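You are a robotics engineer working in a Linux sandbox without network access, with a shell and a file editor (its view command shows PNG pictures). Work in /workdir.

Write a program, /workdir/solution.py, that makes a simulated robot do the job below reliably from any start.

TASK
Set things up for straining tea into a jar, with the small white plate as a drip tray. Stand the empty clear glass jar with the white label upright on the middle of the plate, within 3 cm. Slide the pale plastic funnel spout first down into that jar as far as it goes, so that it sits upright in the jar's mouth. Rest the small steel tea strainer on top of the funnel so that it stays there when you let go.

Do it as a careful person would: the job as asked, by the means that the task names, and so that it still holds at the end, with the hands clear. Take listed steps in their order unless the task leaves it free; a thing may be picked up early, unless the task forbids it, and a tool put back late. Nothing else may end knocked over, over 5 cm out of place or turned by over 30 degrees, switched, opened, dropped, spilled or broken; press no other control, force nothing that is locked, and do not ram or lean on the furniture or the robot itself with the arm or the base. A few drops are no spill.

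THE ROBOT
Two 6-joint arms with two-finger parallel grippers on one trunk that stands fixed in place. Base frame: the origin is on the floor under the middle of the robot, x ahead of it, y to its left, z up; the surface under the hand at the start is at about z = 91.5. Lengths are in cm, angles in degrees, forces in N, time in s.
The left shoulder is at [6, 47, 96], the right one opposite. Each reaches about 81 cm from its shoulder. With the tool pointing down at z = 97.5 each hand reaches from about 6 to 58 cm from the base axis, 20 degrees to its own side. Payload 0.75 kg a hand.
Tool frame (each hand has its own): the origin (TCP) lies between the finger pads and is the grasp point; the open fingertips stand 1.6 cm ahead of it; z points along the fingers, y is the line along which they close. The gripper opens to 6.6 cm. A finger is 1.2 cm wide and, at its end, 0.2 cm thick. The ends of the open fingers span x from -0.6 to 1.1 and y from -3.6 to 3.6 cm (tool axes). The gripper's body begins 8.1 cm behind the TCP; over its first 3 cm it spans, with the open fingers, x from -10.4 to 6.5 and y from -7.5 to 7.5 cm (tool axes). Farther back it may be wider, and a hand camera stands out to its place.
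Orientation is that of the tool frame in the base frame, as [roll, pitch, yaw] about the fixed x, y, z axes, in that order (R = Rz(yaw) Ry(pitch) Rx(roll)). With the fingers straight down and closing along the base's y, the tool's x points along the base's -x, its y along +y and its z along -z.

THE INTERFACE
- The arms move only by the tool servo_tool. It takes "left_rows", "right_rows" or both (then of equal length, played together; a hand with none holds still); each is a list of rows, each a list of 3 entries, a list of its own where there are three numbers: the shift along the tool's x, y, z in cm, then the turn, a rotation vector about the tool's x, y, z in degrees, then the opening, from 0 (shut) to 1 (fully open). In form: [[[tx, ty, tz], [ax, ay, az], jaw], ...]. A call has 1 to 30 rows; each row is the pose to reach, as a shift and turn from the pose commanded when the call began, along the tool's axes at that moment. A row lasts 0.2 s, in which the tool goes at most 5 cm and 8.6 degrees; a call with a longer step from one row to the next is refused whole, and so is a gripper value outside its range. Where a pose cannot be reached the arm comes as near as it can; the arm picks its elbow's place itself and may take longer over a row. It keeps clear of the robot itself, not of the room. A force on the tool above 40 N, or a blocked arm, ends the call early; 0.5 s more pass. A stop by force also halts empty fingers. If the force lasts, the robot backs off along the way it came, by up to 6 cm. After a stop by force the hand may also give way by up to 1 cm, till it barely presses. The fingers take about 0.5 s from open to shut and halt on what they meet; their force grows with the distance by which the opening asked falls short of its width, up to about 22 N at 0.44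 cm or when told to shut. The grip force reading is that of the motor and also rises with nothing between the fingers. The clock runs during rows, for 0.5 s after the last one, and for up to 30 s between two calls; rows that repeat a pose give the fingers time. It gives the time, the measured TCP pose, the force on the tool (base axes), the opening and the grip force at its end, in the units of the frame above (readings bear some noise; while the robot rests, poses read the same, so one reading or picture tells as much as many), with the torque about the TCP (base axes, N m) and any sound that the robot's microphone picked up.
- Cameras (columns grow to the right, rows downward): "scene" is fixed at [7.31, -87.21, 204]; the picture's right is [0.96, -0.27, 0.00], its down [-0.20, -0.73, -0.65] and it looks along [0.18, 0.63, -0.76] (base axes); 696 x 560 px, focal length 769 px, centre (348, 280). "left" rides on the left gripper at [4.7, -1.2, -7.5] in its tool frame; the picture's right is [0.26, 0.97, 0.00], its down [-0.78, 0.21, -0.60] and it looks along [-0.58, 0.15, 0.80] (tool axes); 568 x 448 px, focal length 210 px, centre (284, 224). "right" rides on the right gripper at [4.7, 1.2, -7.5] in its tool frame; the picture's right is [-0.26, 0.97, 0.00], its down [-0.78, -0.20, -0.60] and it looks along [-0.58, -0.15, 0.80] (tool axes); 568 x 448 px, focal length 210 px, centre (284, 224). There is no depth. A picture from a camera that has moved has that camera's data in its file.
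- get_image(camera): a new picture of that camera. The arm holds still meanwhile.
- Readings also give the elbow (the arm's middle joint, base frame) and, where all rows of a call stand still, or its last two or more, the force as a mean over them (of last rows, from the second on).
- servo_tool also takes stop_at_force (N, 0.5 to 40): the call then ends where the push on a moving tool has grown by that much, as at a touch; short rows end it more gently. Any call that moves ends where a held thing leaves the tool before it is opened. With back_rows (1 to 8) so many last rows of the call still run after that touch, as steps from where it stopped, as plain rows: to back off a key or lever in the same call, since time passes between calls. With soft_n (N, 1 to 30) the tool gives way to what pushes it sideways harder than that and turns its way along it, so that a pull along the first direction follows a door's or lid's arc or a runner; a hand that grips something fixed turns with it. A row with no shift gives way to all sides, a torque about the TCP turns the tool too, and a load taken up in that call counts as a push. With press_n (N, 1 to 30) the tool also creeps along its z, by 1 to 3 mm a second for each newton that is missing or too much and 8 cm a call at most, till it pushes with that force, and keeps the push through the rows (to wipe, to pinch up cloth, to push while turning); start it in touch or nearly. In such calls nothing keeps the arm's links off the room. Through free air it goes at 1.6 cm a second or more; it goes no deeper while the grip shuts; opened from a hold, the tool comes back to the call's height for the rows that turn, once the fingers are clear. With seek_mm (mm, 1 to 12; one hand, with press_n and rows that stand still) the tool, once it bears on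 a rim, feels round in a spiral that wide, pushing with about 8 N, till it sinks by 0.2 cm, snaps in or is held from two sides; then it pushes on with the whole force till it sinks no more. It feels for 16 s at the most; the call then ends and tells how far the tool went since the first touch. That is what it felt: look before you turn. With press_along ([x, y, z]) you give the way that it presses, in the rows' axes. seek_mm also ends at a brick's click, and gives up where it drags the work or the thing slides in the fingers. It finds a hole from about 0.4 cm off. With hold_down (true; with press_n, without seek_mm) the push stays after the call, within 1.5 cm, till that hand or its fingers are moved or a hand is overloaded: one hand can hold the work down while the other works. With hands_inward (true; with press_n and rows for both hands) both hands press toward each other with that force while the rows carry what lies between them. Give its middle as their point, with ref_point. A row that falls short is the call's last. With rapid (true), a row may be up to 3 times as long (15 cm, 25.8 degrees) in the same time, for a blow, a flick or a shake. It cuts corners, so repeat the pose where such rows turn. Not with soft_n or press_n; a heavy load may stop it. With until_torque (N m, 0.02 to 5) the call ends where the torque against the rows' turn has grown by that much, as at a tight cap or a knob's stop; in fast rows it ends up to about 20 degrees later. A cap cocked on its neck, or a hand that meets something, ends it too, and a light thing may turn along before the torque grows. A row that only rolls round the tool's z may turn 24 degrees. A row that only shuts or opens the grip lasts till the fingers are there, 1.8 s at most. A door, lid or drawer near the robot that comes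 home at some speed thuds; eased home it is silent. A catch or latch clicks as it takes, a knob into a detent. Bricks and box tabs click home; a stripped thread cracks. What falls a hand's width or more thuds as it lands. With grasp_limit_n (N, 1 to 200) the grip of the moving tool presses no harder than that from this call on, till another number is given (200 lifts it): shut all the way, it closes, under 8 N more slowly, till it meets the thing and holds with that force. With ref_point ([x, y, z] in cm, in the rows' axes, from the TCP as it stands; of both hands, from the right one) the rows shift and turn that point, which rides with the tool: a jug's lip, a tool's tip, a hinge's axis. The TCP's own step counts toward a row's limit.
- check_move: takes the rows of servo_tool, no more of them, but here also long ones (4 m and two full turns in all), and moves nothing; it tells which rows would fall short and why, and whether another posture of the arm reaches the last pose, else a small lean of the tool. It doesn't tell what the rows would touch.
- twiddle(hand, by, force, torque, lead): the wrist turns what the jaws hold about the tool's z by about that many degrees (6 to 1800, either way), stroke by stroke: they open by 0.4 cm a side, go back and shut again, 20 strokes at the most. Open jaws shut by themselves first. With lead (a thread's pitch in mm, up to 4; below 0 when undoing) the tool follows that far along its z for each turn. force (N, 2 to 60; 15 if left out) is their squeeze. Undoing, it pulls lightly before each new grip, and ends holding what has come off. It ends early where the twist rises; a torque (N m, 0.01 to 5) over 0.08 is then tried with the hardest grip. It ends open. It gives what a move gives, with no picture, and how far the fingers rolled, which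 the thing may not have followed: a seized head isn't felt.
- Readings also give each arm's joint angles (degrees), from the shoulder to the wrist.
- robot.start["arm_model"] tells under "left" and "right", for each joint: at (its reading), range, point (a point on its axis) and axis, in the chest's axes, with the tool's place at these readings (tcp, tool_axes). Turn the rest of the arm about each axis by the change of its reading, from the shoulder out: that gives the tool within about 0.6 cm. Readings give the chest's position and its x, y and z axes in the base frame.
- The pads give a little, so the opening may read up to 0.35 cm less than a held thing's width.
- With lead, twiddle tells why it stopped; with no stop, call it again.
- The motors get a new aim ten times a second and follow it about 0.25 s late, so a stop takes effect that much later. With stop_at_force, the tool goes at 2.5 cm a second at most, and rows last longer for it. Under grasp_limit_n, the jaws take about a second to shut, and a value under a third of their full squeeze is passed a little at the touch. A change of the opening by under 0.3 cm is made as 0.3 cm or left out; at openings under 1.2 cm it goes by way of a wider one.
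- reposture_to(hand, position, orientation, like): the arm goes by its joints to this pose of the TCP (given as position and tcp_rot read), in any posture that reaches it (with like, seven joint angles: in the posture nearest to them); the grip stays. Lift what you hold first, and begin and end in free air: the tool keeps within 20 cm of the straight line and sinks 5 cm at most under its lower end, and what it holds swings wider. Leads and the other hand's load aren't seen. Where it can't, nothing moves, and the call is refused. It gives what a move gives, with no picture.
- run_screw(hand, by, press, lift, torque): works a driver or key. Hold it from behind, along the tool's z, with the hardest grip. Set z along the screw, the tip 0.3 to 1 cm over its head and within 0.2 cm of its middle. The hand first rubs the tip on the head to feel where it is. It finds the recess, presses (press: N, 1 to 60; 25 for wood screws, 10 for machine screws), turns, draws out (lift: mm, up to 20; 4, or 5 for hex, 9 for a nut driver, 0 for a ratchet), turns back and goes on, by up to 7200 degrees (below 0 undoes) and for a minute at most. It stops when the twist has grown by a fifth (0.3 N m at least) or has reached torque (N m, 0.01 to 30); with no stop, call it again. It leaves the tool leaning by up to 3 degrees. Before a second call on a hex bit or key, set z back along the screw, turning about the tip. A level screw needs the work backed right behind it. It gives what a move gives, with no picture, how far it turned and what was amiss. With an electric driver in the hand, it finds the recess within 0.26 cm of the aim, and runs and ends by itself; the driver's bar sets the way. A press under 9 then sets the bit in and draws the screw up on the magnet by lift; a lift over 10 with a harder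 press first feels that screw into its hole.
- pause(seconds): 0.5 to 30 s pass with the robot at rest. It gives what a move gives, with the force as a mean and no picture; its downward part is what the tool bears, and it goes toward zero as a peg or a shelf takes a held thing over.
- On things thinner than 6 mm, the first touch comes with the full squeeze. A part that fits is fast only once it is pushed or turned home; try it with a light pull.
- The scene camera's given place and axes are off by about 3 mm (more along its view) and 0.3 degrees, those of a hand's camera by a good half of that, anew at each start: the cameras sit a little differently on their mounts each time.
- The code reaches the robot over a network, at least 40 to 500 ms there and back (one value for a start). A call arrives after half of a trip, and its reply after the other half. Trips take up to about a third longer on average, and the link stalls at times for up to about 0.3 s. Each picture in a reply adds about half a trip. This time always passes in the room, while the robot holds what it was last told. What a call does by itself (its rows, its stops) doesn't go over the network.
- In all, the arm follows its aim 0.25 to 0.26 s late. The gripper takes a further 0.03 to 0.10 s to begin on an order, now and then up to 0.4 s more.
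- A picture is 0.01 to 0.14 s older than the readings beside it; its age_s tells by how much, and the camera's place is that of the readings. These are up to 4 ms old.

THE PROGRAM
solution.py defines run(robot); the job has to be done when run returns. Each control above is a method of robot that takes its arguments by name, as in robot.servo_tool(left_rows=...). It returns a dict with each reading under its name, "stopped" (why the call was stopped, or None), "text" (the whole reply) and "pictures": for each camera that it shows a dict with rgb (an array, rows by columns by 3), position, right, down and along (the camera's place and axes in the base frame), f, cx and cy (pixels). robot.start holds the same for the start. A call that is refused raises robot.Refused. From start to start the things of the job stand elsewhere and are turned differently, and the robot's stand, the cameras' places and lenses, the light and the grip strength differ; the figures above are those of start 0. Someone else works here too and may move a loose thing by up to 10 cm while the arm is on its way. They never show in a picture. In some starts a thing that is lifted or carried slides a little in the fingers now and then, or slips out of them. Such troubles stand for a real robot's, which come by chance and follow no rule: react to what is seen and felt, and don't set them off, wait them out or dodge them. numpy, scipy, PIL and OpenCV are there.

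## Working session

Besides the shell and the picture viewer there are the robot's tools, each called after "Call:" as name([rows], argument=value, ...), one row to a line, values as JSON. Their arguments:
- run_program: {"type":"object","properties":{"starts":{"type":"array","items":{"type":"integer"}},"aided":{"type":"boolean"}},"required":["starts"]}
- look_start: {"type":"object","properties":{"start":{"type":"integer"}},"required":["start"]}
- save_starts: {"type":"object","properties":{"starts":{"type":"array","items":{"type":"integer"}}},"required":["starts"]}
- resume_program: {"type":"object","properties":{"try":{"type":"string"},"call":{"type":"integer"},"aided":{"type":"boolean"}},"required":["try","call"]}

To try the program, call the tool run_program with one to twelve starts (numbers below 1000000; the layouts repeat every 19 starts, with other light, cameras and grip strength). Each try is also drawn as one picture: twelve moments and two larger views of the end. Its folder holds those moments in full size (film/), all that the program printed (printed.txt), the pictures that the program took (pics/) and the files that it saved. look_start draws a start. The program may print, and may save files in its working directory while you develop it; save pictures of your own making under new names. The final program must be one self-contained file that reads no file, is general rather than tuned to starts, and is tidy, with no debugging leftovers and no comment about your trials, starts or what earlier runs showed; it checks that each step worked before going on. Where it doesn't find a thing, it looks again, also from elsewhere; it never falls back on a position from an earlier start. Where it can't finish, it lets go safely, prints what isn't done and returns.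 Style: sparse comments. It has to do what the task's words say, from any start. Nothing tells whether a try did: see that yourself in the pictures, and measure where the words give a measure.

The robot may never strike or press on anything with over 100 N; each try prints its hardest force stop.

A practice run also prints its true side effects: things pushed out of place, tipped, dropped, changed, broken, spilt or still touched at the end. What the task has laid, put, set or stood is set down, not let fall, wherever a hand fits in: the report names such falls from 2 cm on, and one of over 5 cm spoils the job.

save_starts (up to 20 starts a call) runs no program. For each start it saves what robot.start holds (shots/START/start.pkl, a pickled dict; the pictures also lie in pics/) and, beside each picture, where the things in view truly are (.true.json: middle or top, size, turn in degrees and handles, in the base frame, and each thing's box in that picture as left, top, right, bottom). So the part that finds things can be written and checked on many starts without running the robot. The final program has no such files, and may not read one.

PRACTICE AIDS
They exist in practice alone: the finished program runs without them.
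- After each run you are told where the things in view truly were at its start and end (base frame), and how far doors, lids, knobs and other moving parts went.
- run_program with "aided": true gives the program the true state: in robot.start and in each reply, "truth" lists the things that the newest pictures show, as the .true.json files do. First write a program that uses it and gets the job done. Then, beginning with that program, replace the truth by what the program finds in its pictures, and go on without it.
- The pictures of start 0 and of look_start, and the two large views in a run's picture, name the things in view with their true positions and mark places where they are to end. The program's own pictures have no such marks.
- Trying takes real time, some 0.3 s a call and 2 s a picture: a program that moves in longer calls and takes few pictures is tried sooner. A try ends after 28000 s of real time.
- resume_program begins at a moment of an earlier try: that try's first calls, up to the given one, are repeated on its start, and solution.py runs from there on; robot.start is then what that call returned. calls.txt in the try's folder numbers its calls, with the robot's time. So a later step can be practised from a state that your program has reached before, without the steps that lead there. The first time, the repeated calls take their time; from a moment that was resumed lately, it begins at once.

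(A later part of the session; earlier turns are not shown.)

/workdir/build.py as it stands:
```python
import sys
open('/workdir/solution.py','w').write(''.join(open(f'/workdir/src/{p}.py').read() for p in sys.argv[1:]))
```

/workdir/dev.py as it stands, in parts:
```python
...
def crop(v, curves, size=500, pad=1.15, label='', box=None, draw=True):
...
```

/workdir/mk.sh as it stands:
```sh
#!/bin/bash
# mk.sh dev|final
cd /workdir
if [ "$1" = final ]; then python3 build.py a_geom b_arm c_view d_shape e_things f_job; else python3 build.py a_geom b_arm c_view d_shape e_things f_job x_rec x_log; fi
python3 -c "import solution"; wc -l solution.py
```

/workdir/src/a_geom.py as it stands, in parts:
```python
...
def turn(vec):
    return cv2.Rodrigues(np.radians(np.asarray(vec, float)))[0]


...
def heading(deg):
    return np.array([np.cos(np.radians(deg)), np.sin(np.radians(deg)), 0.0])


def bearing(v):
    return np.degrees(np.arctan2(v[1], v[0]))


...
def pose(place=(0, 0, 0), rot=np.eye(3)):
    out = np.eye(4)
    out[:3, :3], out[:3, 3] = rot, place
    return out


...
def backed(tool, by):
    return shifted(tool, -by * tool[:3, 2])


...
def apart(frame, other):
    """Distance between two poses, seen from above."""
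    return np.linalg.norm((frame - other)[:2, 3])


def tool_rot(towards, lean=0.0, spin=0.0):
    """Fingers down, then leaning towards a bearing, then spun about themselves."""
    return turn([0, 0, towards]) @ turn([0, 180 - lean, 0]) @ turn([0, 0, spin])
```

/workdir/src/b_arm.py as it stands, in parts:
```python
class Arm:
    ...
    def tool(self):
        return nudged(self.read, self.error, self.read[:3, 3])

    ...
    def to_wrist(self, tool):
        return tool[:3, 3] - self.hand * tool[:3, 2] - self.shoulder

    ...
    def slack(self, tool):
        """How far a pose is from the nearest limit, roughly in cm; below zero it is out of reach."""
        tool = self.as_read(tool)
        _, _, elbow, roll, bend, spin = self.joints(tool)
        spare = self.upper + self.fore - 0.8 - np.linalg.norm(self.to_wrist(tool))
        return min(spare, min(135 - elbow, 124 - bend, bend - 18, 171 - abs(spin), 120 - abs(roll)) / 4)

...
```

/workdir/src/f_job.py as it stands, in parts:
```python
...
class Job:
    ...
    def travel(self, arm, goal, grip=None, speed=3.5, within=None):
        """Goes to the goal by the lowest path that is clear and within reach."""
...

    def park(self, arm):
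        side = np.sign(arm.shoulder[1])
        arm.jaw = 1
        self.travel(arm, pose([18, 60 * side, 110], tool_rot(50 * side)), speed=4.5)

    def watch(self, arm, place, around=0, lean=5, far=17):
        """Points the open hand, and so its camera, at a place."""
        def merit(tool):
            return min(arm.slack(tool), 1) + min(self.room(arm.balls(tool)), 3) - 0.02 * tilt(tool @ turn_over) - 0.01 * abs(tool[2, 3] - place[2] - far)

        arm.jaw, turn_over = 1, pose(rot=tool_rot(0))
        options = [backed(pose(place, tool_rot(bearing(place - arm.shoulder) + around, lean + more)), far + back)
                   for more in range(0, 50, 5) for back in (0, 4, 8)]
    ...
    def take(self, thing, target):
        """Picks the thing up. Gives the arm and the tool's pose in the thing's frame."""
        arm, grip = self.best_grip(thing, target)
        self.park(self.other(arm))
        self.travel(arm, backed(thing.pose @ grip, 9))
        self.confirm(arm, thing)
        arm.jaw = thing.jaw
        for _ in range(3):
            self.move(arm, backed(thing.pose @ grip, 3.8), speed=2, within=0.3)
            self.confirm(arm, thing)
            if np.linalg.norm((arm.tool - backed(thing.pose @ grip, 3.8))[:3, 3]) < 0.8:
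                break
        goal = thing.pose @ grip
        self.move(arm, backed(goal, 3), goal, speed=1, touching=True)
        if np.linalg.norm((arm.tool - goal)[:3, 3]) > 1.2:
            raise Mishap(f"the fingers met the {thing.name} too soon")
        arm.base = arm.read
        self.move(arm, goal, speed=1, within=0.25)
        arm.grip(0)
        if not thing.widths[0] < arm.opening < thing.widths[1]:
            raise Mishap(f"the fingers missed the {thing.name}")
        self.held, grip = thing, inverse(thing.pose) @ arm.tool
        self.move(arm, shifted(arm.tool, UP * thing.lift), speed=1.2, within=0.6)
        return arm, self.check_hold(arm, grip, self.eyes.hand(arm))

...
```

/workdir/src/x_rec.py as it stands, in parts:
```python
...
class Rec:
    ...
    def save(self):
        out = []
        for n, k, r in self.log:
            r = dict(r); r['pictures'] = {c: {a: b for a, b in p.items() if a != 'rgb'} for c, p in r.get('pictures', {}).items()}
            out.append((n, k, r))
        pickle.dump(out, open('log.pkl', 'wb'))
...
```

```bash
cd /workdir && python3 - <<'E'
import re
p='src/f_job.py'; s=open(p).read()
s=s.replace('''    def park(self, arm):
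        side = np.sign(arm.shoulder[1])
        arm.jaw = 1
        self.travel(arm, pose([18, 60 * side, 110], tool_rot(50 * side)), speed=4.5)
''','''    def park(self, arm):
        side = np.sign(arm.shoulder[1])
        goal = pose([18, 60 * side, 110], tool_rot(50 * side))
        if apart(arm.tool, goal) > 3:
            self.travel(arm, goal, speed=4.5)

    def hover(self, arm, tool, back):
        """A pose short of this one, leaning back towards the shoulder as far as the wrist needs."""
        axis = heading(bearing(arm.to_wrist(tool)) - 90)
        options = [backed(pose(tool[:3, 3], turn(axis * lean) @ tool[:3, :3]), back) for lean in range(0, 30, 4)]
        return max(options, key=lambda option: min(arm.slack(option), 1.5))
''')
s=s.replace("self.travel(arm, backed(thing.pose @ grip, 9))","self.travel(arm, self.hover(arm, thing.pose @ grip, 9))")
open(p,'w').write(s)
E
./mk.sh dev
```

```text
980 solution.py
```

Call:
run_program(starts=[1], aided=true)

```text
start 1: the program ran to its end; ended at 283 s after 141 calls; force stops 1, the hardest at 40 N; side effects: none; picture: runs/011_start1/film.png
truly, at the start (base frame, cm): glass jar middle [47.8, 22.6, 96.7], turned 62.0 degrees; side plate middle [41.0, 5.0, 92.0], turned -90.0 degrees; funnel middle [46.0, -13.0, 99.0], turned -90.0 degrees; glass jar top [47.8, 22.6, 91.4], turned 62.0 degrees; tea strainer middle [35.0, 31.3, 93.4], turned -83.0 degrees; front right ring knob middle [31.4, -47.4, 81.2], turned to 0.0 degrees (shut 0.0, open 180.0); front left ring knob middle [31.4, -40.2, 81.2], turned to 0.0 degrees (shut 0.0, open 180.0); rear left ring knob middle [31.4, -54.6, 81.2], turned to 0.0 degrees (shut 0.0, open 180.0); blender plug middle [56.2, 10.7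, 92.7], turned -58.0 degrees; rear right ring knob middle [31.4, -61.8, 81.2], turned to 0.0 degrees (shut 0.0, open 180.0); scouring sponge middle [53.0, 36.0, 92.4]; tomato middle [60.4, 32.4, 95.4], turned 110.0 degrees; tomato middle [70.7, 19.0, 112.0], turned 61.0 degrees; oven heat knob middle [31.4, -69.0, 81.2], turned to 0.0 degrees (shut 0.0, open 220.0); tomato middle [71.0, 25.2, 112.2], turned 9.0 degrees; apricot middle [59.3, 36.6, 94.9], turned -90.0 degrees
truly, at the end (base frame, cm): glass jar middle [40.9, 5.0, 97.3], turned 109.0 degrees; side plate middle [41.0, 5.0, 92.0], turned -90.0 degrees; funnel middle [41.5, 4.7, 99.6], turned -78.0 degrees; glass jar top [40.9, 5.0, 92.0], turned 109.0 degrees; tea strainer middle [37.7, 8.5, 106.1], turned -50.0 degrees; rear right ring knob middle [31.4, -61.8, 81.2], turned to 0.0 degrees (shut 0.0, open 180.0); rear left ring knob middle [31.4, -54.6, 81.2], turned to 0.0 degrees (shut 0.0, open 180.0); oven heat knob middle [31.4, -69.0, 81.2], turned to 0.0 degrees (shut 0.0, open 220.0); front right ring knob middle [31.4, -47.4, 81.2], turned to 0.0 degrees (shut 0.0, open 180.0); oven lamp knob middle [31.4, -76.2, 81.2], turned to 0.0 degrees (shut 0.0, open 60.0); front left ring knob middle [31.4, -40.2, 81.2], turned to 0.0 degrees (shut 0.0, open 180.0)
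truly, parts that move: front right ring knob turns from 0 (shut) to 180 (open) degrees: 0 at the start, 0 to 0 on the way, 0 at the end; front left ring knob turns from 0 (shut) to 180 (open) degrees: 0 at the start, 0 to 0 on the way, 0 at the end; rear left ring knob turns from 0 (shut) to 180 (open) degrees: 0 at the start, 0 to 0 on the way, 0 at the end; rear right ring knob turns from 0 (shut) to 180 (open) degrees: 0 at the start, 0 to 0 on the way, 0 at the end; oven heat knob turns from 0 (shut) to 220 (open) degrees: 0 at the start, 0 to 0 on the way, 0 at the end; oven lamp knob turns from 0 (shut) to 60 (open) degrees: 0 at the start, 0 to 0 on the way, 0 at the end; blender button slides from 0 (shut) to 2 (open) mm: -0 at the start, -0 to -0 on the way, -0 at the end; utensil drawer slides from 0 (shut) to 370 (open) mm: 0 at the start, 0 to 0 on the way, 0 at the end
Trying again: stopped in row 1 (left hand): the held thing left the tool; the commanded pose is now the measured one.
```

```bash
cd /workdir && cut -c1-200 runs/011_start1/log.txt | tail -n +19
```

```text
  search True [2.9, 0.06, 0.05, 0.04, 0.03] [0.   0.   0.95 0.07 0.69 0.6  0.58] funnel [ 46.06 -12.28 105.95] yaw 0 up [0. 0.] | d [0.06 0.72 0.15] yaw -90.0 tilt 0 4s
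  search True [0.8, 0.8, 0.8, 0.2, 0.16] [0.44 0.12 0.   0.   0.07 0.   0.17] strainer [35.72 27.87 94.52] yaw -84 up [-2. 14.] | d [ 0.19  1.25 -0.18] yaw -83.0 tilt 0 7s
go 19 left t59.0 n1 [ 46.74  26.97 114.13] err [ 0.5   0.54 -1.22] slack 3.2 F [-17.   9. -15.] o 6.6  
  pic 20 left 103 [ 2.36  2.64 -3.83  0.71  1.24 -0.25]
  search True [0.8, 0.78, -0.07, -0.07, -0.1, -0.18] [0.54 0.26] jar [47.91 23.63 91.19] yaw 64 up [-0.  1.] | d [0.09 1.09 0.19] yaw 62.0 tilt 0 2s
PLAN jar left [ 0.16  3.4  11.1 ] z [-0.3  -0.05 -0.95] 0s
go 22 left t64.8 n1 [ 46.76  26.18 110.11] err [ 0.27 -0.18 -0.96] slack 1.9 F [-22.  10. -14.] o 6.6  
  pic 23 left 77 [ 1.64  2.48 -3.9   0.22  1.18 -0.04]
  search True [0.84, 0.83, 0.82, 0.82, -0.01, -0.02] [0.59 0.25] jar [47.92 23.68 91.28] yaw 63 up [0. 0.] | d [0.13 1.09 0.28] yaw 62.0 tilt 0 2s
  follow True 0.62 [0.62] jar [47.9  23.71 91.31] yaw 62 up [0. 0.] | d [0.12 1.12 0.31] yaw 62.0 tilt 0
go 26 left t69.6 n1 [ 46.31  25.51 105.01] err [ 0.15 -0.06 -1.02] slack 2.0 F [10. -5.  4.] o 2.8  
  pic 27 left 28 [ 1.55  3.19 -4.04  0.35  1.09  0.06]
  search True [0.71, 0.71, 0.7, 0.69, 0.16, 0.14] [0.47 0.24] jar [48.   23.66 91.21] yaw 61 up [0. 0.] | d [0.2  1.06 0.21] yaw 62.0 tilt 0 2s
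  follow True 0.46 [0.46] jar [48.   23.67 91.26] yaw 62 up [0. 0.] | d [0.2  1.07 0.26] yaw 62.0 tilt 0
go 30 left t73.9 n1 [ 46.22  25.56 105.83] err [-0.03  0.02 -0.14] slack 2.3 F [ 6. -4. -4.] o 2.8  
  pic 31 left 28 [ 4.67  1.66 -4.02 -0.13  0.34 -0.1 ]
  search True [0.75, 0.53, 0.5, 0.48, 0.16, 0.08] [0.52 0.23] jar [47.92 23.66 91.14] yaw 62 up [-1. -3.] | d [0.   0.78 0.13] yaw 62.0 tilt 0 2s
  follow True 0.53 [0.53] jar [47.91 23.66 91.07] yaw 62 up [-1. -3.] | d [-0.01  0.78  0.06] yaw 62.0 tilt 0
go 33 left t77.8 n2 [ 44.7   24.78 102.48] err [-0.04 -0.06  0.31] slack 4.9 F [ 22. -10.   6.] o 2.8  
go 34 left t78.8 n1 [ 44.83  24.91 102.16] err [ 0.09  0.07 -0.01] slack 4.9 F [ 22. -10.   6.] o 2.8  
GRIP 35 left 0 0.45 25.2
go 36 left t81.6 n1 [ 44.86  24.99 105.85] err [0.04 0.1  0.5 ] slack 3.4 F [-20.   9. -10.] o 0.55  
  pic 37 left 39 [ 0.89  2.39 -3.87  0.14  1.25 -0.05]
  follow False -0.09 [-0.09] jar [48.25 23.94 94.82] yaw 63 up [-1.  1.] | d [ 3.42 -1.15  3.32] yaw 73.0 tilt 8
go 38 right t83.7 n1 [ 18.86 -60.21 109.59] err [-11.48 -50.05 -11.39] slack 9.3 F [ 3. -0.  3.] o 6.6 stopped in row 1 (left hand): the held thing left the tool; the commanded pose is now the measure
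!! MISHAP in move stopped in row 1 (left hand): the held thing left the tool; the commanded pose is now the measured one
GRIP 39 left 0.42 2.8 0.0
go 40 left t86.9 n1 [ 47.8   25.59 109.93] err [ 1.11 -0.63 -1.21] slack -1.2 F [ -4.   2. -10.] o 2.8 stopped in row 6 (left hand): the force on the tool passed its limit at 40 N (the readings are fr
go 41 left t90.2 n1 [ 44.96  28.44 119.17] err [-0.6   0.2   0.59] slack 2.8 F [20. -8. 16.] o 6.6  
  pic 42 left 91 [ 2.61  2.51 -3.71  0.75  1.21 -0.39]
  search True [1.03, 1.02, -0.03, -0.18, -0.18, -0.22] [0.72 0.31] jar [45.5  25.88 91.34] yaw 73 up [0. 0.] | d [0.1  1.18 0.34] yaw 73.0 tilt 0 2s
PLAN jar left [-3.4   0.16 11.1 ] z [ 0.09 -0.3  -0.95] 0s
go 44 left t95.7 n1 [ 43.03  25.58 111.59] err [-0.5   0.25  0.59] slack 9.2 F [16. -7.  9.] o 6.6  
  pic 45 left 88 [ 2.7   1.84 -4.01  0.72  1.32 -0.38]
  search True [0.87, 0.87, 0.87, -0.01, -0.12, -0.2] [0.56 0.31] jar [45.43 25.76 91.4 ] yaw -17 up [0. 0.] | d [0.03 1.06 0.4 ] yaw 73.0 tilt 0 2s
  follow True 0.57 [0.57] jar [45.41 25.77 91.47] yaw -18 up [0. 0.] | d [0.01 1.07 0.47] yaw 73.0 tilt 0
go 48 left t103.4 n1 [ 43.32  27.22 106.27] err [-0.03 -0.08  0.08] slack 4.4 F [-14.   6.  -6.] o 2.8  
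  pic 49 left 34 [ 1.13  2.55 -4.1   0.28  1.09 -0.03]
  search True [0.88, 0.86, 0.85, 0.02, -0.03, -0.07] [0.56 0.32] jar [45.49 25.78 91.19] yaw -19 up [0. 0.] | d [0.1  1.13 0.19] yaw 73.0 tilt 0 2s
  follow True 0.56 [0.56] jar [45.49 25.79 91.2 ] yaw -19 up [0. 0.] | d [0.1  1.13 0.2 ] yaw 73.0 tilt 0
go 51 left t106.7 n1 [ 43.62  27.42 105.88] err [ 0.13 -0.03 -0.03] slack 4.5 F [-18.   6.  -7.] o 2.8  
  pic 52 left 28 [ 1.42  3.34 -4.3   0.44  1.05  0.07]
  search True [0.83, 0.82, 0.82, 0.07, -0.03, -0.08] [0.54 0.29] jar [45.59 25.79 91.37] yaw -16 up [0. 0.] | d [0.19 1.09 0.37] yaw 73.0 tilt 0 2s
  follow True 0.54 [0.54] jar [45.6  25.8  91.41] yaw -16 up [0. 0.] | d [0.2  1.1  0.41] yaw 73.0 tilt 0
go 54 left t110.8 n2 [ 42.47  26.95 101.83] err [ 0.1   0.07 -0.68] slack 6.9 F [18. -8.  4.] o 2.8  
go 55 left t111.8 n1 [ 42.31  26.89 102.54] err [-0.06  0.01  0.03] slack 6.9 F [ 2. -0. -8.] o 2.8  
GRIP 56 left 0 0.47 25.1
go 57 left t114.5 n1 [ 42.3   26.88 106.36] err [-0.05  0.04  0.44] slack 5.4 F [ -9.   4. -11.] o 0.42  
  pic 58 left 29 [ 0.83  2.6  -4.03  0.28  1.27 -0.06]
  follow True 0.33 [0.33] jar [43.75 26.76 94.65] yaw -9 up [ 8. -2.] | d [0.14 1.17 0.19] yaw 78.0 tilt 8
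go 59 right t121.5 n1 [ 30.42  -9.93 120.08] err [ 0.08  0.23 -0.9 ] slack 9.3 F [ -9. -11. -12.] o 6.6  
go 61 left t127.0 n1 [ 37.84   4.88 105.35] err [ 0.03 -0.12  0.04] slack 1.9 F [ 11. -14.   6.] o 0.42  
  pic 62 left 10 [ 0.83  2.6  -4.03  0.28  1.27 -0.06]
  follow True 0.38 [0.38] jar [41.05  5.9  94.08] yaw 19 up [-1. -0.] | d [-0.61  0.58  0.48] yaw 108.0 tilt 3
  pic 63 right 94 [-2.72 -4.33  2.64 -0.15  1.12  0.12]
  follow True 0.94 [0.64 0.3 ] plate [40.99  5.89 90.96] yaw 0 up [0. 0.] | d [-0.01  0.89 -0.04] yaw -90.0 tilt 0
  follow True 0.56 [0.21 0.35] jar [41.84  6.46 93.9 ] yaw 19 up [-2. -2.] | d [0.02 0.96 0.29] yaw 108.0 tilt 3
go 65 left t133.0 n2 [ 37.37   4.73 103.55] err [-0.06  0.06  0.65] slack 3.3 F [ 14. -16.  13.] o 0.42  
GRIP 66 left 0.42 2.83 0.1
go 67 left t136.1 n1 [ 37.65   6.02 108.61] err [-0.11  0.08  0.18] slack 1.4 F [-17.  19. -13.] o 2.83  
go 68 left t139.1 n1 [ 28.2   20.67 120.94] err [-0.29  0.09 -0.04] slack 12.4 F [ 6. -7. 10.] o 6.6  
  pic 69 left 135 [ 4.78  0.26 -2.23  1.17  1.34 -0.55]
  pic 70 right 116 [-2.68 -4.36  2.66 -0.12  1.05  0.1 ]
  follow True 1.91 [0.92 0.64 0.35] plate [41.03  5.88 90.96] yaw 0 up [-1.  0.] | d [ 0.02  0.88 -0.04] yaw -90.0 tilt 0
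  follow True 1.23 [0.38 0.45 0.39] jar [40.92  5.72 91.78] yaw 18 up [0. 1.] | d [0.07 0.9  0.18] yaw 109.0 tilt 0
go 72 left t148.0 n1 [ 17.89  60.27 109.46] err [-0.11  0.27 -0.54] slack 4.5 F [-3. -7. -8.] o 6.6  
go 73 right t150.9 n1 [ 36.95 -13.7  121.64] err [ 0.22  0.38 -0.4 ] slack 2.4 F [-14. -16. -20.] o 6.6  
  pic 74 right 125 [-2.96 -2.36  2.66 -0.01  1.02  0.38]
  search True [1.31, 1.3, -0.32, -0.33, -0.35, -0.36] [0.73 0.59] funnel [ 46.05 -12.28 105.94] yaw 0 up [ 0. -1.] | d [0.02 0.79 0.14] yaw -90.0 tilt 0 1s
PLAN funnel right [-4.28 -1.56 -0.45] z [ 0.18  0.44 -0.88] 1s
go 76 right t159.1 n1 [ 40.63 -17.72 112.88] err [ 0.5   0.07 -0.52] slack 10.1 F [5. 5. 8.] o 6.6  
  pic 77 right 84 [-2.87 -3.2   3.74 -0.02  0.7  -0.26]
  search True [0.76, 0.72, 0.57, -0.11, -0.11, -0.25] [0.6  0.16] funnel [ 46.13 -12.35 105.95] yaw -0 up [1. 0.] | d [0.02 0.63 0.15] yaw -90.0 tilt 0 1s
  follow True 0.6 [0.6] funnel [ 46.14 -12.36 105.95] yaw -0 up [1. 0.] | d [0.03 0.61 0.16] yaw -90.0 tilt 0
go 81 right t164.4 n1 [ 41.34 -15.39 108.4 ] err [ 0.13  0.15 -0.56] slack 10.4 F [16. 11.  8.] o 3.3  
  pic 82 right 53 [-3.81 -3.11  4.21 -0.01  1.04 -0.11]
  search True [0.75, 0.71, 0.71, 0.71, -0.13, -0.34] [0.58 0.18] funnel [ 46.17 -12.19 106.06] yaw -0 up [1. 1.] | d [0.01 0.64 0.26] yaw -90.0 tilt 0 1s
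  follow True 0.57 [0.57] funnel [ 46.17 -12.19 106.07] yaw -0 up [1. 1.] | d [0.01 0.65 0.27] yaw -90.0 tilt 0
go 84 right t168.0 n2 [ 41.79 -13.87 106.36] err [-0.1  -0.11  0.6 ] slack 11.1 F [3. 1. 7.] o 3.3  
go 85 right t168.9 n1 [ 41.92 -13.7  105.73] err [ 0.03  0.06 -0.03] slack 11.1 F [2. 0. 7.] o 3.3  
GRIP 86 right 0 0.57 25.5
go 87 right t172.9 n1 [ 41.93 -13.66 115.65] err [ 0.03 -0.01 -0.02] slack 4.9 F [-17. -12. -15.] o 0.57  
  pic 88 right 50 [-2.58 -2.18  3.95  0.59  0.64  0.03]
  follow True 0.59 [0.59] funnel [ 46.96 -12.91 116.12] yaw -2 up [ 2. -3.] | d [0.37 0.51 0.33] yaw -95.0 tilt 2
go 89 left t179.6 n1 [ 28.75  20.29 119.84] err [ 0.29 -0.15 -1.14] slack 12.0 F [-7.  6. -9.] o 6.6  
go 90 right t183.7 n3 [ 35.84   1.44 117.16] err [ 0.12  0.08 -0.07] slack 1.7 F [-14. -21. -15.] o 0.57  
  pic 91 right 60 [-1.94 -4.14  2.71 -0.05  1.01 -0.1 ]
  follow True 0.62 [0.62] funnel [ 39.14   4.07 118.22] yaw 12 up [-7. -8.] | d [0.07 0.77 0.15] yaw -79.0 tilt 10
  pic 92 left 132 [ 4.62  0.19 -2.59  1.09  1.31 -0.55]
  follow True 1.11 [0.31 0.35 0.45] jar [40.89  5.68 91.83] yaw 18 up [0. 1.] | d [0.04 0.85 0.23] yaw 109.0 tilt 0
  follow True 1.73 [0.56 0.88 0.29] funnel [ 39.28   4.23 118.21] yaw 14 up [-7. -8.] | d [0.15 0.74 0.11] yaw -79.0 tilt 10
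go 95 right t191.8 n3 [ 37.04   3.49 107.82] err [ 0.2   0.21 -0.63] slack 1.4 F [13. 18. 11.] o 0.57  
  pic 96 right 7 [-1.94 -4.14  2.71 -0.05  1.01 -0.1 ]
  follow True 0.6 [0.6] funnel [ 41.02   5.79 108.2 ] yaw 14 up [-0.  0.] | d [0.15 0.59 0.3 ] yaw -78.0 tilt 1
  pic 97 left 123 [ 4.65  0.21 -2.55  1.1   1.29 -0.52]
  follow True 0.57 [0.29 0.28] jar [40.92  5.65 91.89] yaw 16 up [1. 1.] | d [0.07 0.82 0.29] yaw 109.0 tilt 0
  follow True 1.17 [0.87 0.3 ] funnel [ 40.88   6.24 107.96] yaw 14 up [-0.  1.] | d [0.03 0.88 0.16] yaw -78.0 tilt 1
go 99 right t197.0 n2 [ 37.29   3.18 106.35] err [ 0.07  0.18 -0.16] slack 2.5 F [16. 23. 14.] o 0.57  
GRIP 100 right 0.5 3.27 0.1
go 101 right t200.0 n1 [ 37.07   0.91 110.63] err [ 0.18  0.23 -0.85] slack 1.5 F [ -2.   0. -10.] o 3.27  
go 102 right t204.2 n1 [ 29.85 -10.72 121.58] err [-0.41 -0.3   0.6 ] slack 9.1 F [10. 13. 13.] o 6.58  
  pic 103 left 119 [ 4.67  0.22 -2.52  1.1   1.27 -0.52]
  pic 104 right 151 [-2.7  -4.29  2.52 -0.05  1.06  0.16]
  follow True 2.04 [0.73 0.63 0.68] plate [41.04  5.89 90.96] yaw 0 up [-1.  0.] | d [ 0.03  0.89 -0.04] yaw -90.0 tilt 0
  follow True 0.89 [0.42 0.24 0.23] jar [40.86  5.78 92.08] yaw 17 up [1. 1.] | d [0.04 0.83 0.48] yaw 109.0 tilt 0
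  follow True 2.28 [0.93 0.82 0.53] funnel [ 40.96   5.85 106.48] yaw 15 up [-1. -1.] | d [0.03 0.91 0.08] yaw -77.0 tilt 1
go 106 right t213.4 n1 [ 17.53 -60.14 109.51] err [-0.47 -0.14 -0.49] slack 5.0 F [-4.  8. -7.] o 6.58  
go 107 left t216.0 n1 [ 35.28  28.96 112.18] err [ 0.29 -0.2  -0.53] slack 7.2 F [-11.   5. -11.] o 6.6  
  pic 108 left 116 [ 2.47  2.33 -3.89  0.52  1.31 -0.1 ]
  search True [0.61, 0.59, 0.59, 0.59, 0.59, 0.06] [0.4  0.21] strainer [35.5  27.88 94.68] yaw -84 up [-2. 13.] | d [0.02 1.29 0.09] yaw -83.0 tilt 0 2s
PLAN strainer left [-7.   0.   0.5] z [ 0.04 -0.31 -0.95] 0s
go 110 left t220.6 n1 [ 34.51  37.57 101.53] err [ 0.09  0.03 -0.61] slack 7.0 F [12. -2.  4.] o 6.6  
  pic 111 left 45 [ 1.21  2.06 -4.58  0.13  0.85 -0.17]
  search True [0.68, 0.67, 0.66, 0.66, 0.66, 0.11] [0.48 0.21] strainer [35.48 27.9  94.64] yaw -83 up [-3. 13.] | d [-0.09  1.3   0.04] yaw -83.0 tilt 0 1s
  follow True 0.49 [0.49] strainer [35.66 28.19 94.76] yaw -82 up [-4. 13.] | d [0.02 1.58 0.16] yaw -83.0 tilt 0
go 113 left t224.0 n1 [34.44 36.26 97.13] err [ 0.02  0.04 -0.12] slack 5.3 F [2. 2. 7.] o 4.6  
  pic 114 left 22 [ 1.43  2.22 -4.57  0.15  0.82 -0.16]
  search True [0.66, 0.65, 0.65, 0.65, 0.15, 0.05] [0.44 0.22] strainer [35.48 27.88 94.7 ] yaw -84 up [-4. 13.] | d [-0.03  1.28  0.1 ] yaw -83.0 tilt 0 2s
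  follow True 0.51 [0.51] strainer [35.67 28.16 94.72] yaw -82 up [-4. 13.] | d [0.02 1.54 0.11] yaw -83.0 tilt 0
go 116 left t228.3 n2 [34.62 35.09 93.51] err [-0.07  0.08 -0.08] slack 4.2 F [2. 2. 7.] o 4.6  
go 117 left t229.3 n1 [34.55 35.   93.49] err [-0.14 -0.01 -0.1 ] slack 4.2 F [-7.  3. -0.] o 4.6  
GRIP 118 left 0 1.7 24.8
go 119 left t232.3 n1 [34.77 34.95 97.61] err [ 0.11 -0.05  0.11] slack 5.4 F [  1.  -2. -10.] o 1.7  
  pic 120 left 19 [ 1.43  2.22 -4.57  0.15  0.82 -0.16]
  follow True 0.26 [0.26] strainer [35.69 27.97 98.85] yaw -83 up [-6. 13.] | d [0.08 1.36 0.23] yaw -82.0 tilt 2
go 121 right t238.9 n1 [ 30.64 -10.66 120.07] err [ 0.32 -0.42 -0.92] slack 9.4 F [ -9. -10. -11.] o 6.58  
go 124 left t247.8 n3 [ 36.72  10.58 111.53] err [ 0.07 -0.44 -0.59] slack 2.0 F [ 10. -13.  10.] o 1.7  
  pic 125 left 73 [ 3.46  1.76 -3.35  0.84  1.41 -0.22]
  follow True 0.31 [0.31] strainer [ 41.81   6.06 110.79] yaw -49 up [-2.  2.] | d [-0.28  1.35 -0.08] yaw -49.0 tilt 16
  pic 126 right 167 [-2.76 -4.18  2.71 -0.04  1.03  0.14]
  follow True 1.14 [0.09 0.7  0.35] funnel [ 40.98   5.89 106.46] yaw 15 up [-1. -1.] | d [0.05 0.96 0.06] yaw -77.0 tilt 1
  follow True 0.54 [0.25 0.14 0.15] strainer [ 42.15   5.57 110.79] yaw -49 up [ 1. -1.] | d [0.07 0.87 0.27] yaw -49.0 tilt 16
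go 129 left t254.7 n2 [ 36.47  11.2  108.8 ] err [-0.09 -0.06 -0.11] slack 4.4 F [  0.  -2. -10.] o 1.7  
  pic 130 left 69 [ 3.35  1.62 -3.47  0.85  1.5  -0.24]
  follow True 0.31 [0.31] strainer [ 40.86   6.13 108.38] yaw -50 up [-3.  2.] | d [-0.28  1.44 -0.15] yaw -49.0 tilt 15
  pic 131 right 160 [-2.67 -4.22  2.76 -0.02  0.95  0.09]
  follow True 1.2 [0.12 0.67 0.42] funnel [ 41.01   5.91 106.41] yaw 15 up [-1. -1.] | d [0.08 0.97 0.01] yaw -77.0 tilt 1
  follow True 0.41 [0.27 0.09 0.05] strainer [ 41.3   5.7 108.2] yaw -49 up [-3.  1.] | d [ 0.14  1.01 -0.19] yaw -49.0 tilt 14
go 133 left t260.6 n2 [ 36.58  11.33 107.82] err [0.05 0.1  0.26] slack 4.3 F [ 12. -16.   9.] o 1.7  
GRIP 134 left 0.7 4.6 0.1
go 135 left t263.6 n1 [ 36.61  11.94 114.02] err [0.06 0.25 0.66] slack 1.1 F [-15.  18. -17.] o 4.6  
go 136 left t265.9 n1 [ 28.29  20.81 121.05] err [-0.2   0.22  0.07] slack 12.0 F [ 7. -7. 11.] o 6.6  
  pic 137 left 118 [ 4.74  0.32 -2.34  1.22  1.32 -0.55]
  pic 138 right 158 [-2.68 -4.22  2.75 -0.04  0.97  0.12]
  follow True 1.94 [0.59 0.65 0.71] plate [41.06  5.86 90.91] yaw 0 up [-1.  0.] | d [ 0.05  0.87 -0.09] yaw -90.0 tilt 0
  follow True 0.55 [0.14 0.23 0.18] jar [40.92  5.78 92.  ] yaw 15 up [0. 1.] | d [0.03 0.83 0.4 ] yaw 109.0 tilt 0
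  follow True 1.98 [0.76 0.76 0.46] funnel [ 40.79   5.78 106.47] yaw 15 up [-7.  2.] | d [0.06 0.89 0.11] yaw -78.0 tilt 7
  follow True 0.85 [0.36 0.23 0.27] strainer [ 40.91   5.95 106.47] yaw -50 up [-3.  2.] | d [ 0.11  1.2  -0.02] yaw -50.0 tilt 9
go 140 left t277.0 n1 [ 17.93  60.23 109.6 ] err [-0.07  0.23 -0.4 ] slack 4.6 F [-3. -7. -8.] o 6.6  
go 141 right t282.9 n1 [ 17.91 -59.43 109.43] err [-0.09  0.57 -0.57] slack 5.0 F [-5.  9. -7.] o 6.58  
END side plate [41.0, 5.0, 92.0] 0
END glass jar [40.9, 5.0, 97.3] 0
END funnel [41.5, 4.7, 99.6] 7
END tea strainer [37.7, 8.5, 106.1] 9
```

View /workdir/runs/011_start1/film.png

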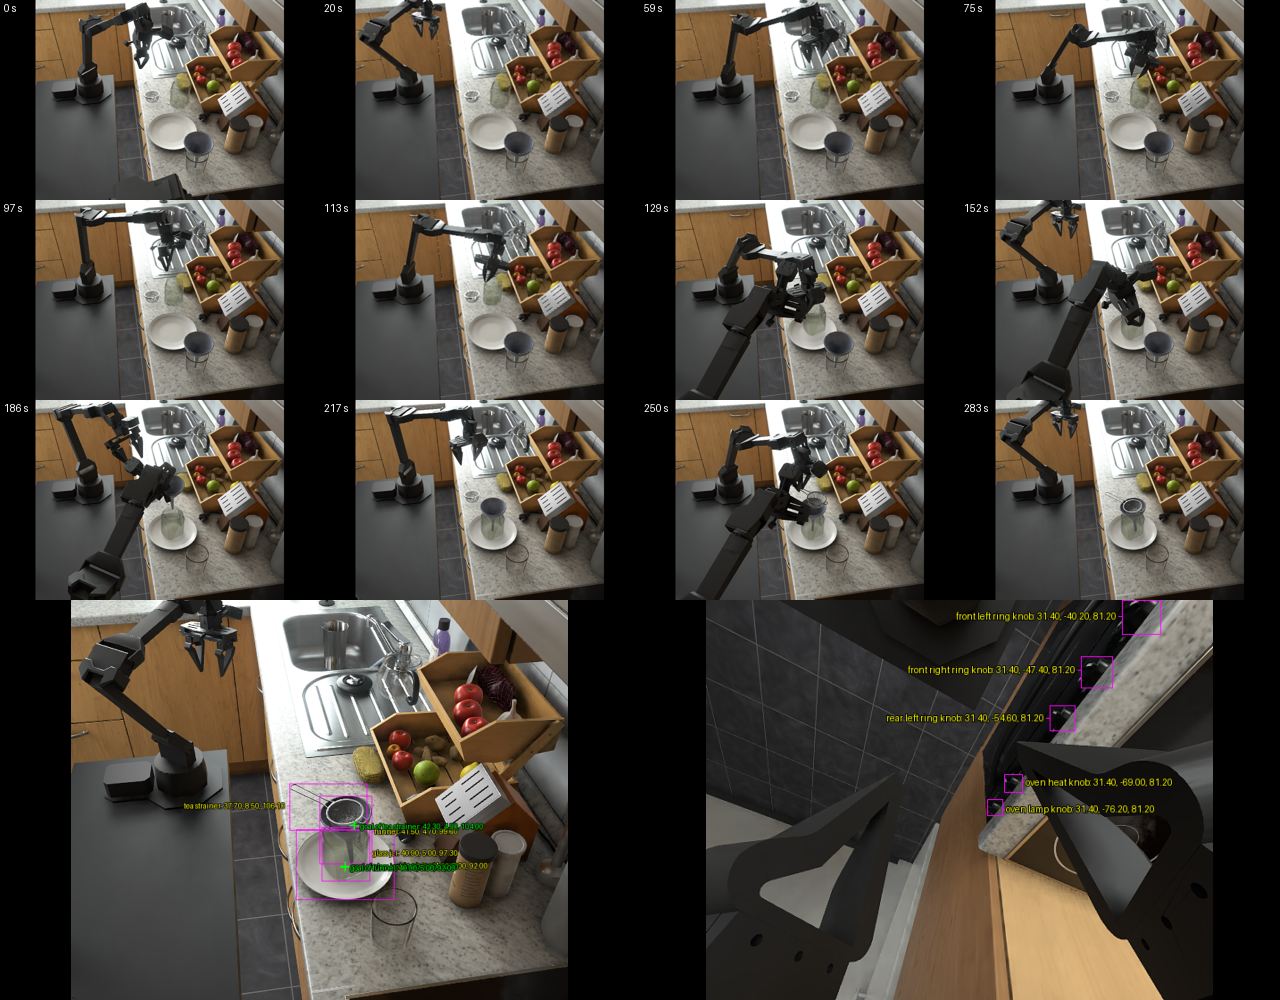

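```bash
cd /workdir && cat > t_tr.py <<'E'
import pickle, sys, numpy as np
L=pickle.load(open(sys.argv[1]+'/log.pkl','rb')); a,b=int(sys.argv[2]),int(sys.argv[3]); names=sys.argv[4:]
last={}
for i,(n,k,r) in enumerate(L):
    for t in r.get('truth',[]):
        if 'centre' in t and any(x in t['name'] for x in names):
            s=(t['centre'],t['yaw'],t['tilt'],t.get('foot_top_z'))
            if last.get(t['name'])!=s and a<=i<=b: print(i,n,r.get('time'),t['name'],*s)
            last[t['name']]=s
E
python3 t_tr.py runs/011_start1 20 45 jar; python3 t_tr.py runs/011_start1 120 141 funnel strainer; ls runs/011_start1/pics | tr '\n' ' ' | cut -c1-1200; ls runs/011_start1/film
```

```text
35 servo_tool 80.2 glass jar [47.8, 23.3, 96.8] 73.0 1 [91.0, 102.6]
36 servo_tool 81.6 glass jar [45.4, 24.9, 96.9] 73.0 1 [91.0, 102.7]
37 get_image None glass jar [44.7, 25.2, 97.2] 73.0 8 [90.8, 103.5]
38 servo_tool 83.7 glass jar [45.4, 24.7, 96.7] 73.0 0 [91.0, 102.4]
121 servo_tool 238.9 tea strainer [35.1, 31.2, 97.7] -82.0 2 [95.0, 100.3]
122 servo_tool 245.6 tea strainer [38.8, 9.7, 111.1] -50.0 15 [106.4, 115.9]
123 servo_tool 246.8 tea strainer [39.0, 8.5, 111.0] -49.0 16 [106.2, 115.9]
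124 servo_tool 247.8 tea strainer [38.9, 8.4, 110.6] -49.0 16 [105.7, 115.5]
128 servo_tool 253.7 tea strainer [38.1, 8.3, 107.4] -49.0 15 [102.7, 112.1]
129 servo_tool 254.7 tea strainer [38.0, 8.4, 108.1] -49.0 15 [103.4, 112.7]
131 get_image None tea strainer [38.0, 8.4, 108.1] -49.0 14 [103.5, 112.7]
132 get_image None tea strainer [38.0, 8.4, 108.1] -49.0 14 [103.5, 112.8]
133 servo_tool 260.6 funnel [40.9, 5.0, 99.6] -77.0 1 [92.7, 106.5]
133 servo_tool 260.6 tea strainer [38.1, 8.4, 107.0] -50.0 17 [101.9, 112.0]
134 servo_tool 261.8 funnel [41.5, 4.7, 99.6] -78.0 7 [92.1, 107.2]
134 servo_tool 261.8 tea strainer [37.7, 8.5, 106.1] -50.0 9 [102.2, 109.9]
000_left.json 000_left.png 000_right.json 000_right.png 000_scene.json 000_scene.png 004_scene.json 004_scene.png 006_left.json 006_left.png 009_left.json 009_left.png 011_left.json 011_left.png 015_right.json 015_right.png 018_right.json 018_right.png 020_right.json 020_right.png 023_scene.json 023_scene.png 026_left.json 026_left.png 027_scene.json 027_scene.png 029_left.json 029_left.png 030_scene.json 030_scene.png 033_left.json 033_left.png 034_scene.json 034_scene.png 037_left.json 037_left.png 038_scene.json 038_scene.png 044_left.json 044_left.png 050_left.json 050_left.png 051_scene.json 051_scene.png 053_left.json 053_left.png 054_scene.json 054_scene.png 058_left.json 058_left.png 059_scene.json 059_scene.png 061_left.json 061_left.png 062_scene.json 062_scene.png 068_left.json 068_left.png 073_left.json 073_left.png 074_right.json 074_right.png 076_scene.json 076_scene.png 082_left.json 082_left.png 083_right.json 083_right.png 084_scene.json 084_scene.png 088_right.json 088_right.png 089_scene.json 089_scene.png 091_right.json 091_right.png 092_scene.json 092_scene.png 096_right.json 096_right.png 097_scene.json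 097_scene.png 102_right.json 102_right.png 106_right.json
00_0s.png
01_20s.png
02_59s.png
03_75s.png
04_97s.png
05_113s.png
06_129s.png
07_152s.png
08_186s.png
09_217s.png
10_250s.png
11_283s.png
```

```bash
cd /workdir && cat > t_b.py <<'E'
import pickle, glob, numpy as np
np.set_printoptions(precision=2,suppress=True,linewidth=200)
for f in sorted(glob.glob('runs/*/log.pkl')):
    L=pickle.load(open(f,'rb')); T={}; prev=None; hist=[]
    for i,(n,k,r) in enumerate(L):
        for t in r.get('truth',[]):
            if 'centre' in t: T[t['name']]=t
        if 'left_opening' in r:
            if prev is not None and 1.2<prev[0]<2 and r['left_opening']>3 and 'tea strainer' in prev[1] and prev[1]['tea strainer']['centre'][2]>104: hist=[prev[1]]
            prev=r['left_opening'],dict(T)
    if hist:
        def d(T):
            s,fu,j=T['tea strainer'],T['funnel'],T['glass jar']; a=np.radians(s['yaw']); h=np.array([np.cos(a),np.sin(a)])
            c=np.array(s['centre'][:2])+4.88*h-j['centre'][:2]
            return f"fwd {c@h:.2f} side {c@[-h[1],h[0]]:.2f} z {s['centre'][2]} stilt {s['tilt']} ftilt {fu['tilt']} fz {fu['centre'][2]} rel {(s['yaw']-j['yaw']+45)%90-45}"
        print(f[5:-8],d(hist[0]),'->',d(T))
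E
python3 t_b.py; python3 -c "
from PIL import Image
im=Image.open('runs/011_start1/film.png'); print(im.size)
im.crop((180,760,520,920)).resize((1360,640),Image.LANCZOS).save('pics/m.png')"
```

```text
008_start0 fwd 0.35 side 0.08 z 106.4 stilt 12 ftilt 2 fz 99.6 rel -39.0 -> fwd 0.26 side 0.05 z 106.3 stilt 11 ftilt 3 fz 99.6 rel -39.0
009_start1 fwd 20.96 side -1.04 z 105.8 stilt 25 ftilt 77 fz 94.1 rel 42.0 -> fwd 19.36 side 0.43 z 94.4 stilt 78 ftilt 76 fz 94.0 rel 5.0
009_start2 fwd 1.36 side -0.10 z 106.8 stilt 15 ftilt 4 fz 99.6 rel -5.0 -> fwd 0.05 side -0.36 z 105.9 stilt 6 ftilt 8 fz 99.6 rel -4.0
009_start3 fwd 0.97 side 0.29 z 106.5 stilt 13 ftilt 1 fz 99.6 rel 32.0 -> fwd 0.90 side 0.36 z 106.4 stilt 12 ftilt 2 fz 99.6 rel 32.0
009_start4 fwd 0.96 side 0.02 z 107.1 stilt 19 ftilt 4 fz 99.6 rel 24.0 -> fwd 0.75 side 0.21 z 106.5 stilt 13 ftilt 1 fz 99.6 rel 26.0
009_start5 fwd 1.08 side -0.03 z 106.6 stilt 15 ftilt 2 fz 99.6 rel -32.0 -> fwd 1.08 side -0.03 z 106.6 stilt 15 ftilt 1 fz 99.6 rel -32.0
009_start6 fwd 0.89 side -0.20 z 106.4 stilt 12 ftilt 4 fz 99.6 rel 3.0 -> fwd 0.89 side -0.20 z 106.4 stilt 12 ftilt 4 fz 99.6 rel 3.0
009_start7 fwd -42.16 side 2.27 z 106.8 stilt 17 ftilt 72 fz 2.6 rel 12.0 -> fwd -29.89 side -33.44 z 2.4 stilt 3 ftilt 72 fz 2.6 rel -24.0
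009_start8 fwd 0.92 side 0.13 z 106.4 stilt 13 ftilt 2 fz 99.6 rel -45.0 -> fwd 0.82 side 0.15 z 106.4 stilt 12 ftilt 2 fz 99.6 rel -44.0
009_start9 fwd 0.82 side 0.08 z 106.2 stilt 8 ftilt 6 fz 99.6 rel -9.0 -> fwd 0.72 side 0.10 z 106.1 stilt 7 ftilt 7 fz 99.6 rel -9.0
011_start1 fwd 0.48 side 0.04 z 107.0 stilt 17 ftilt 1 fz 99.6 rel 21.0 -> fwd 0.14 side -0.20 z 106.1 stilt 9 ftilt 7 fz 99.6 rel 21.0
(1280, 1000)
```

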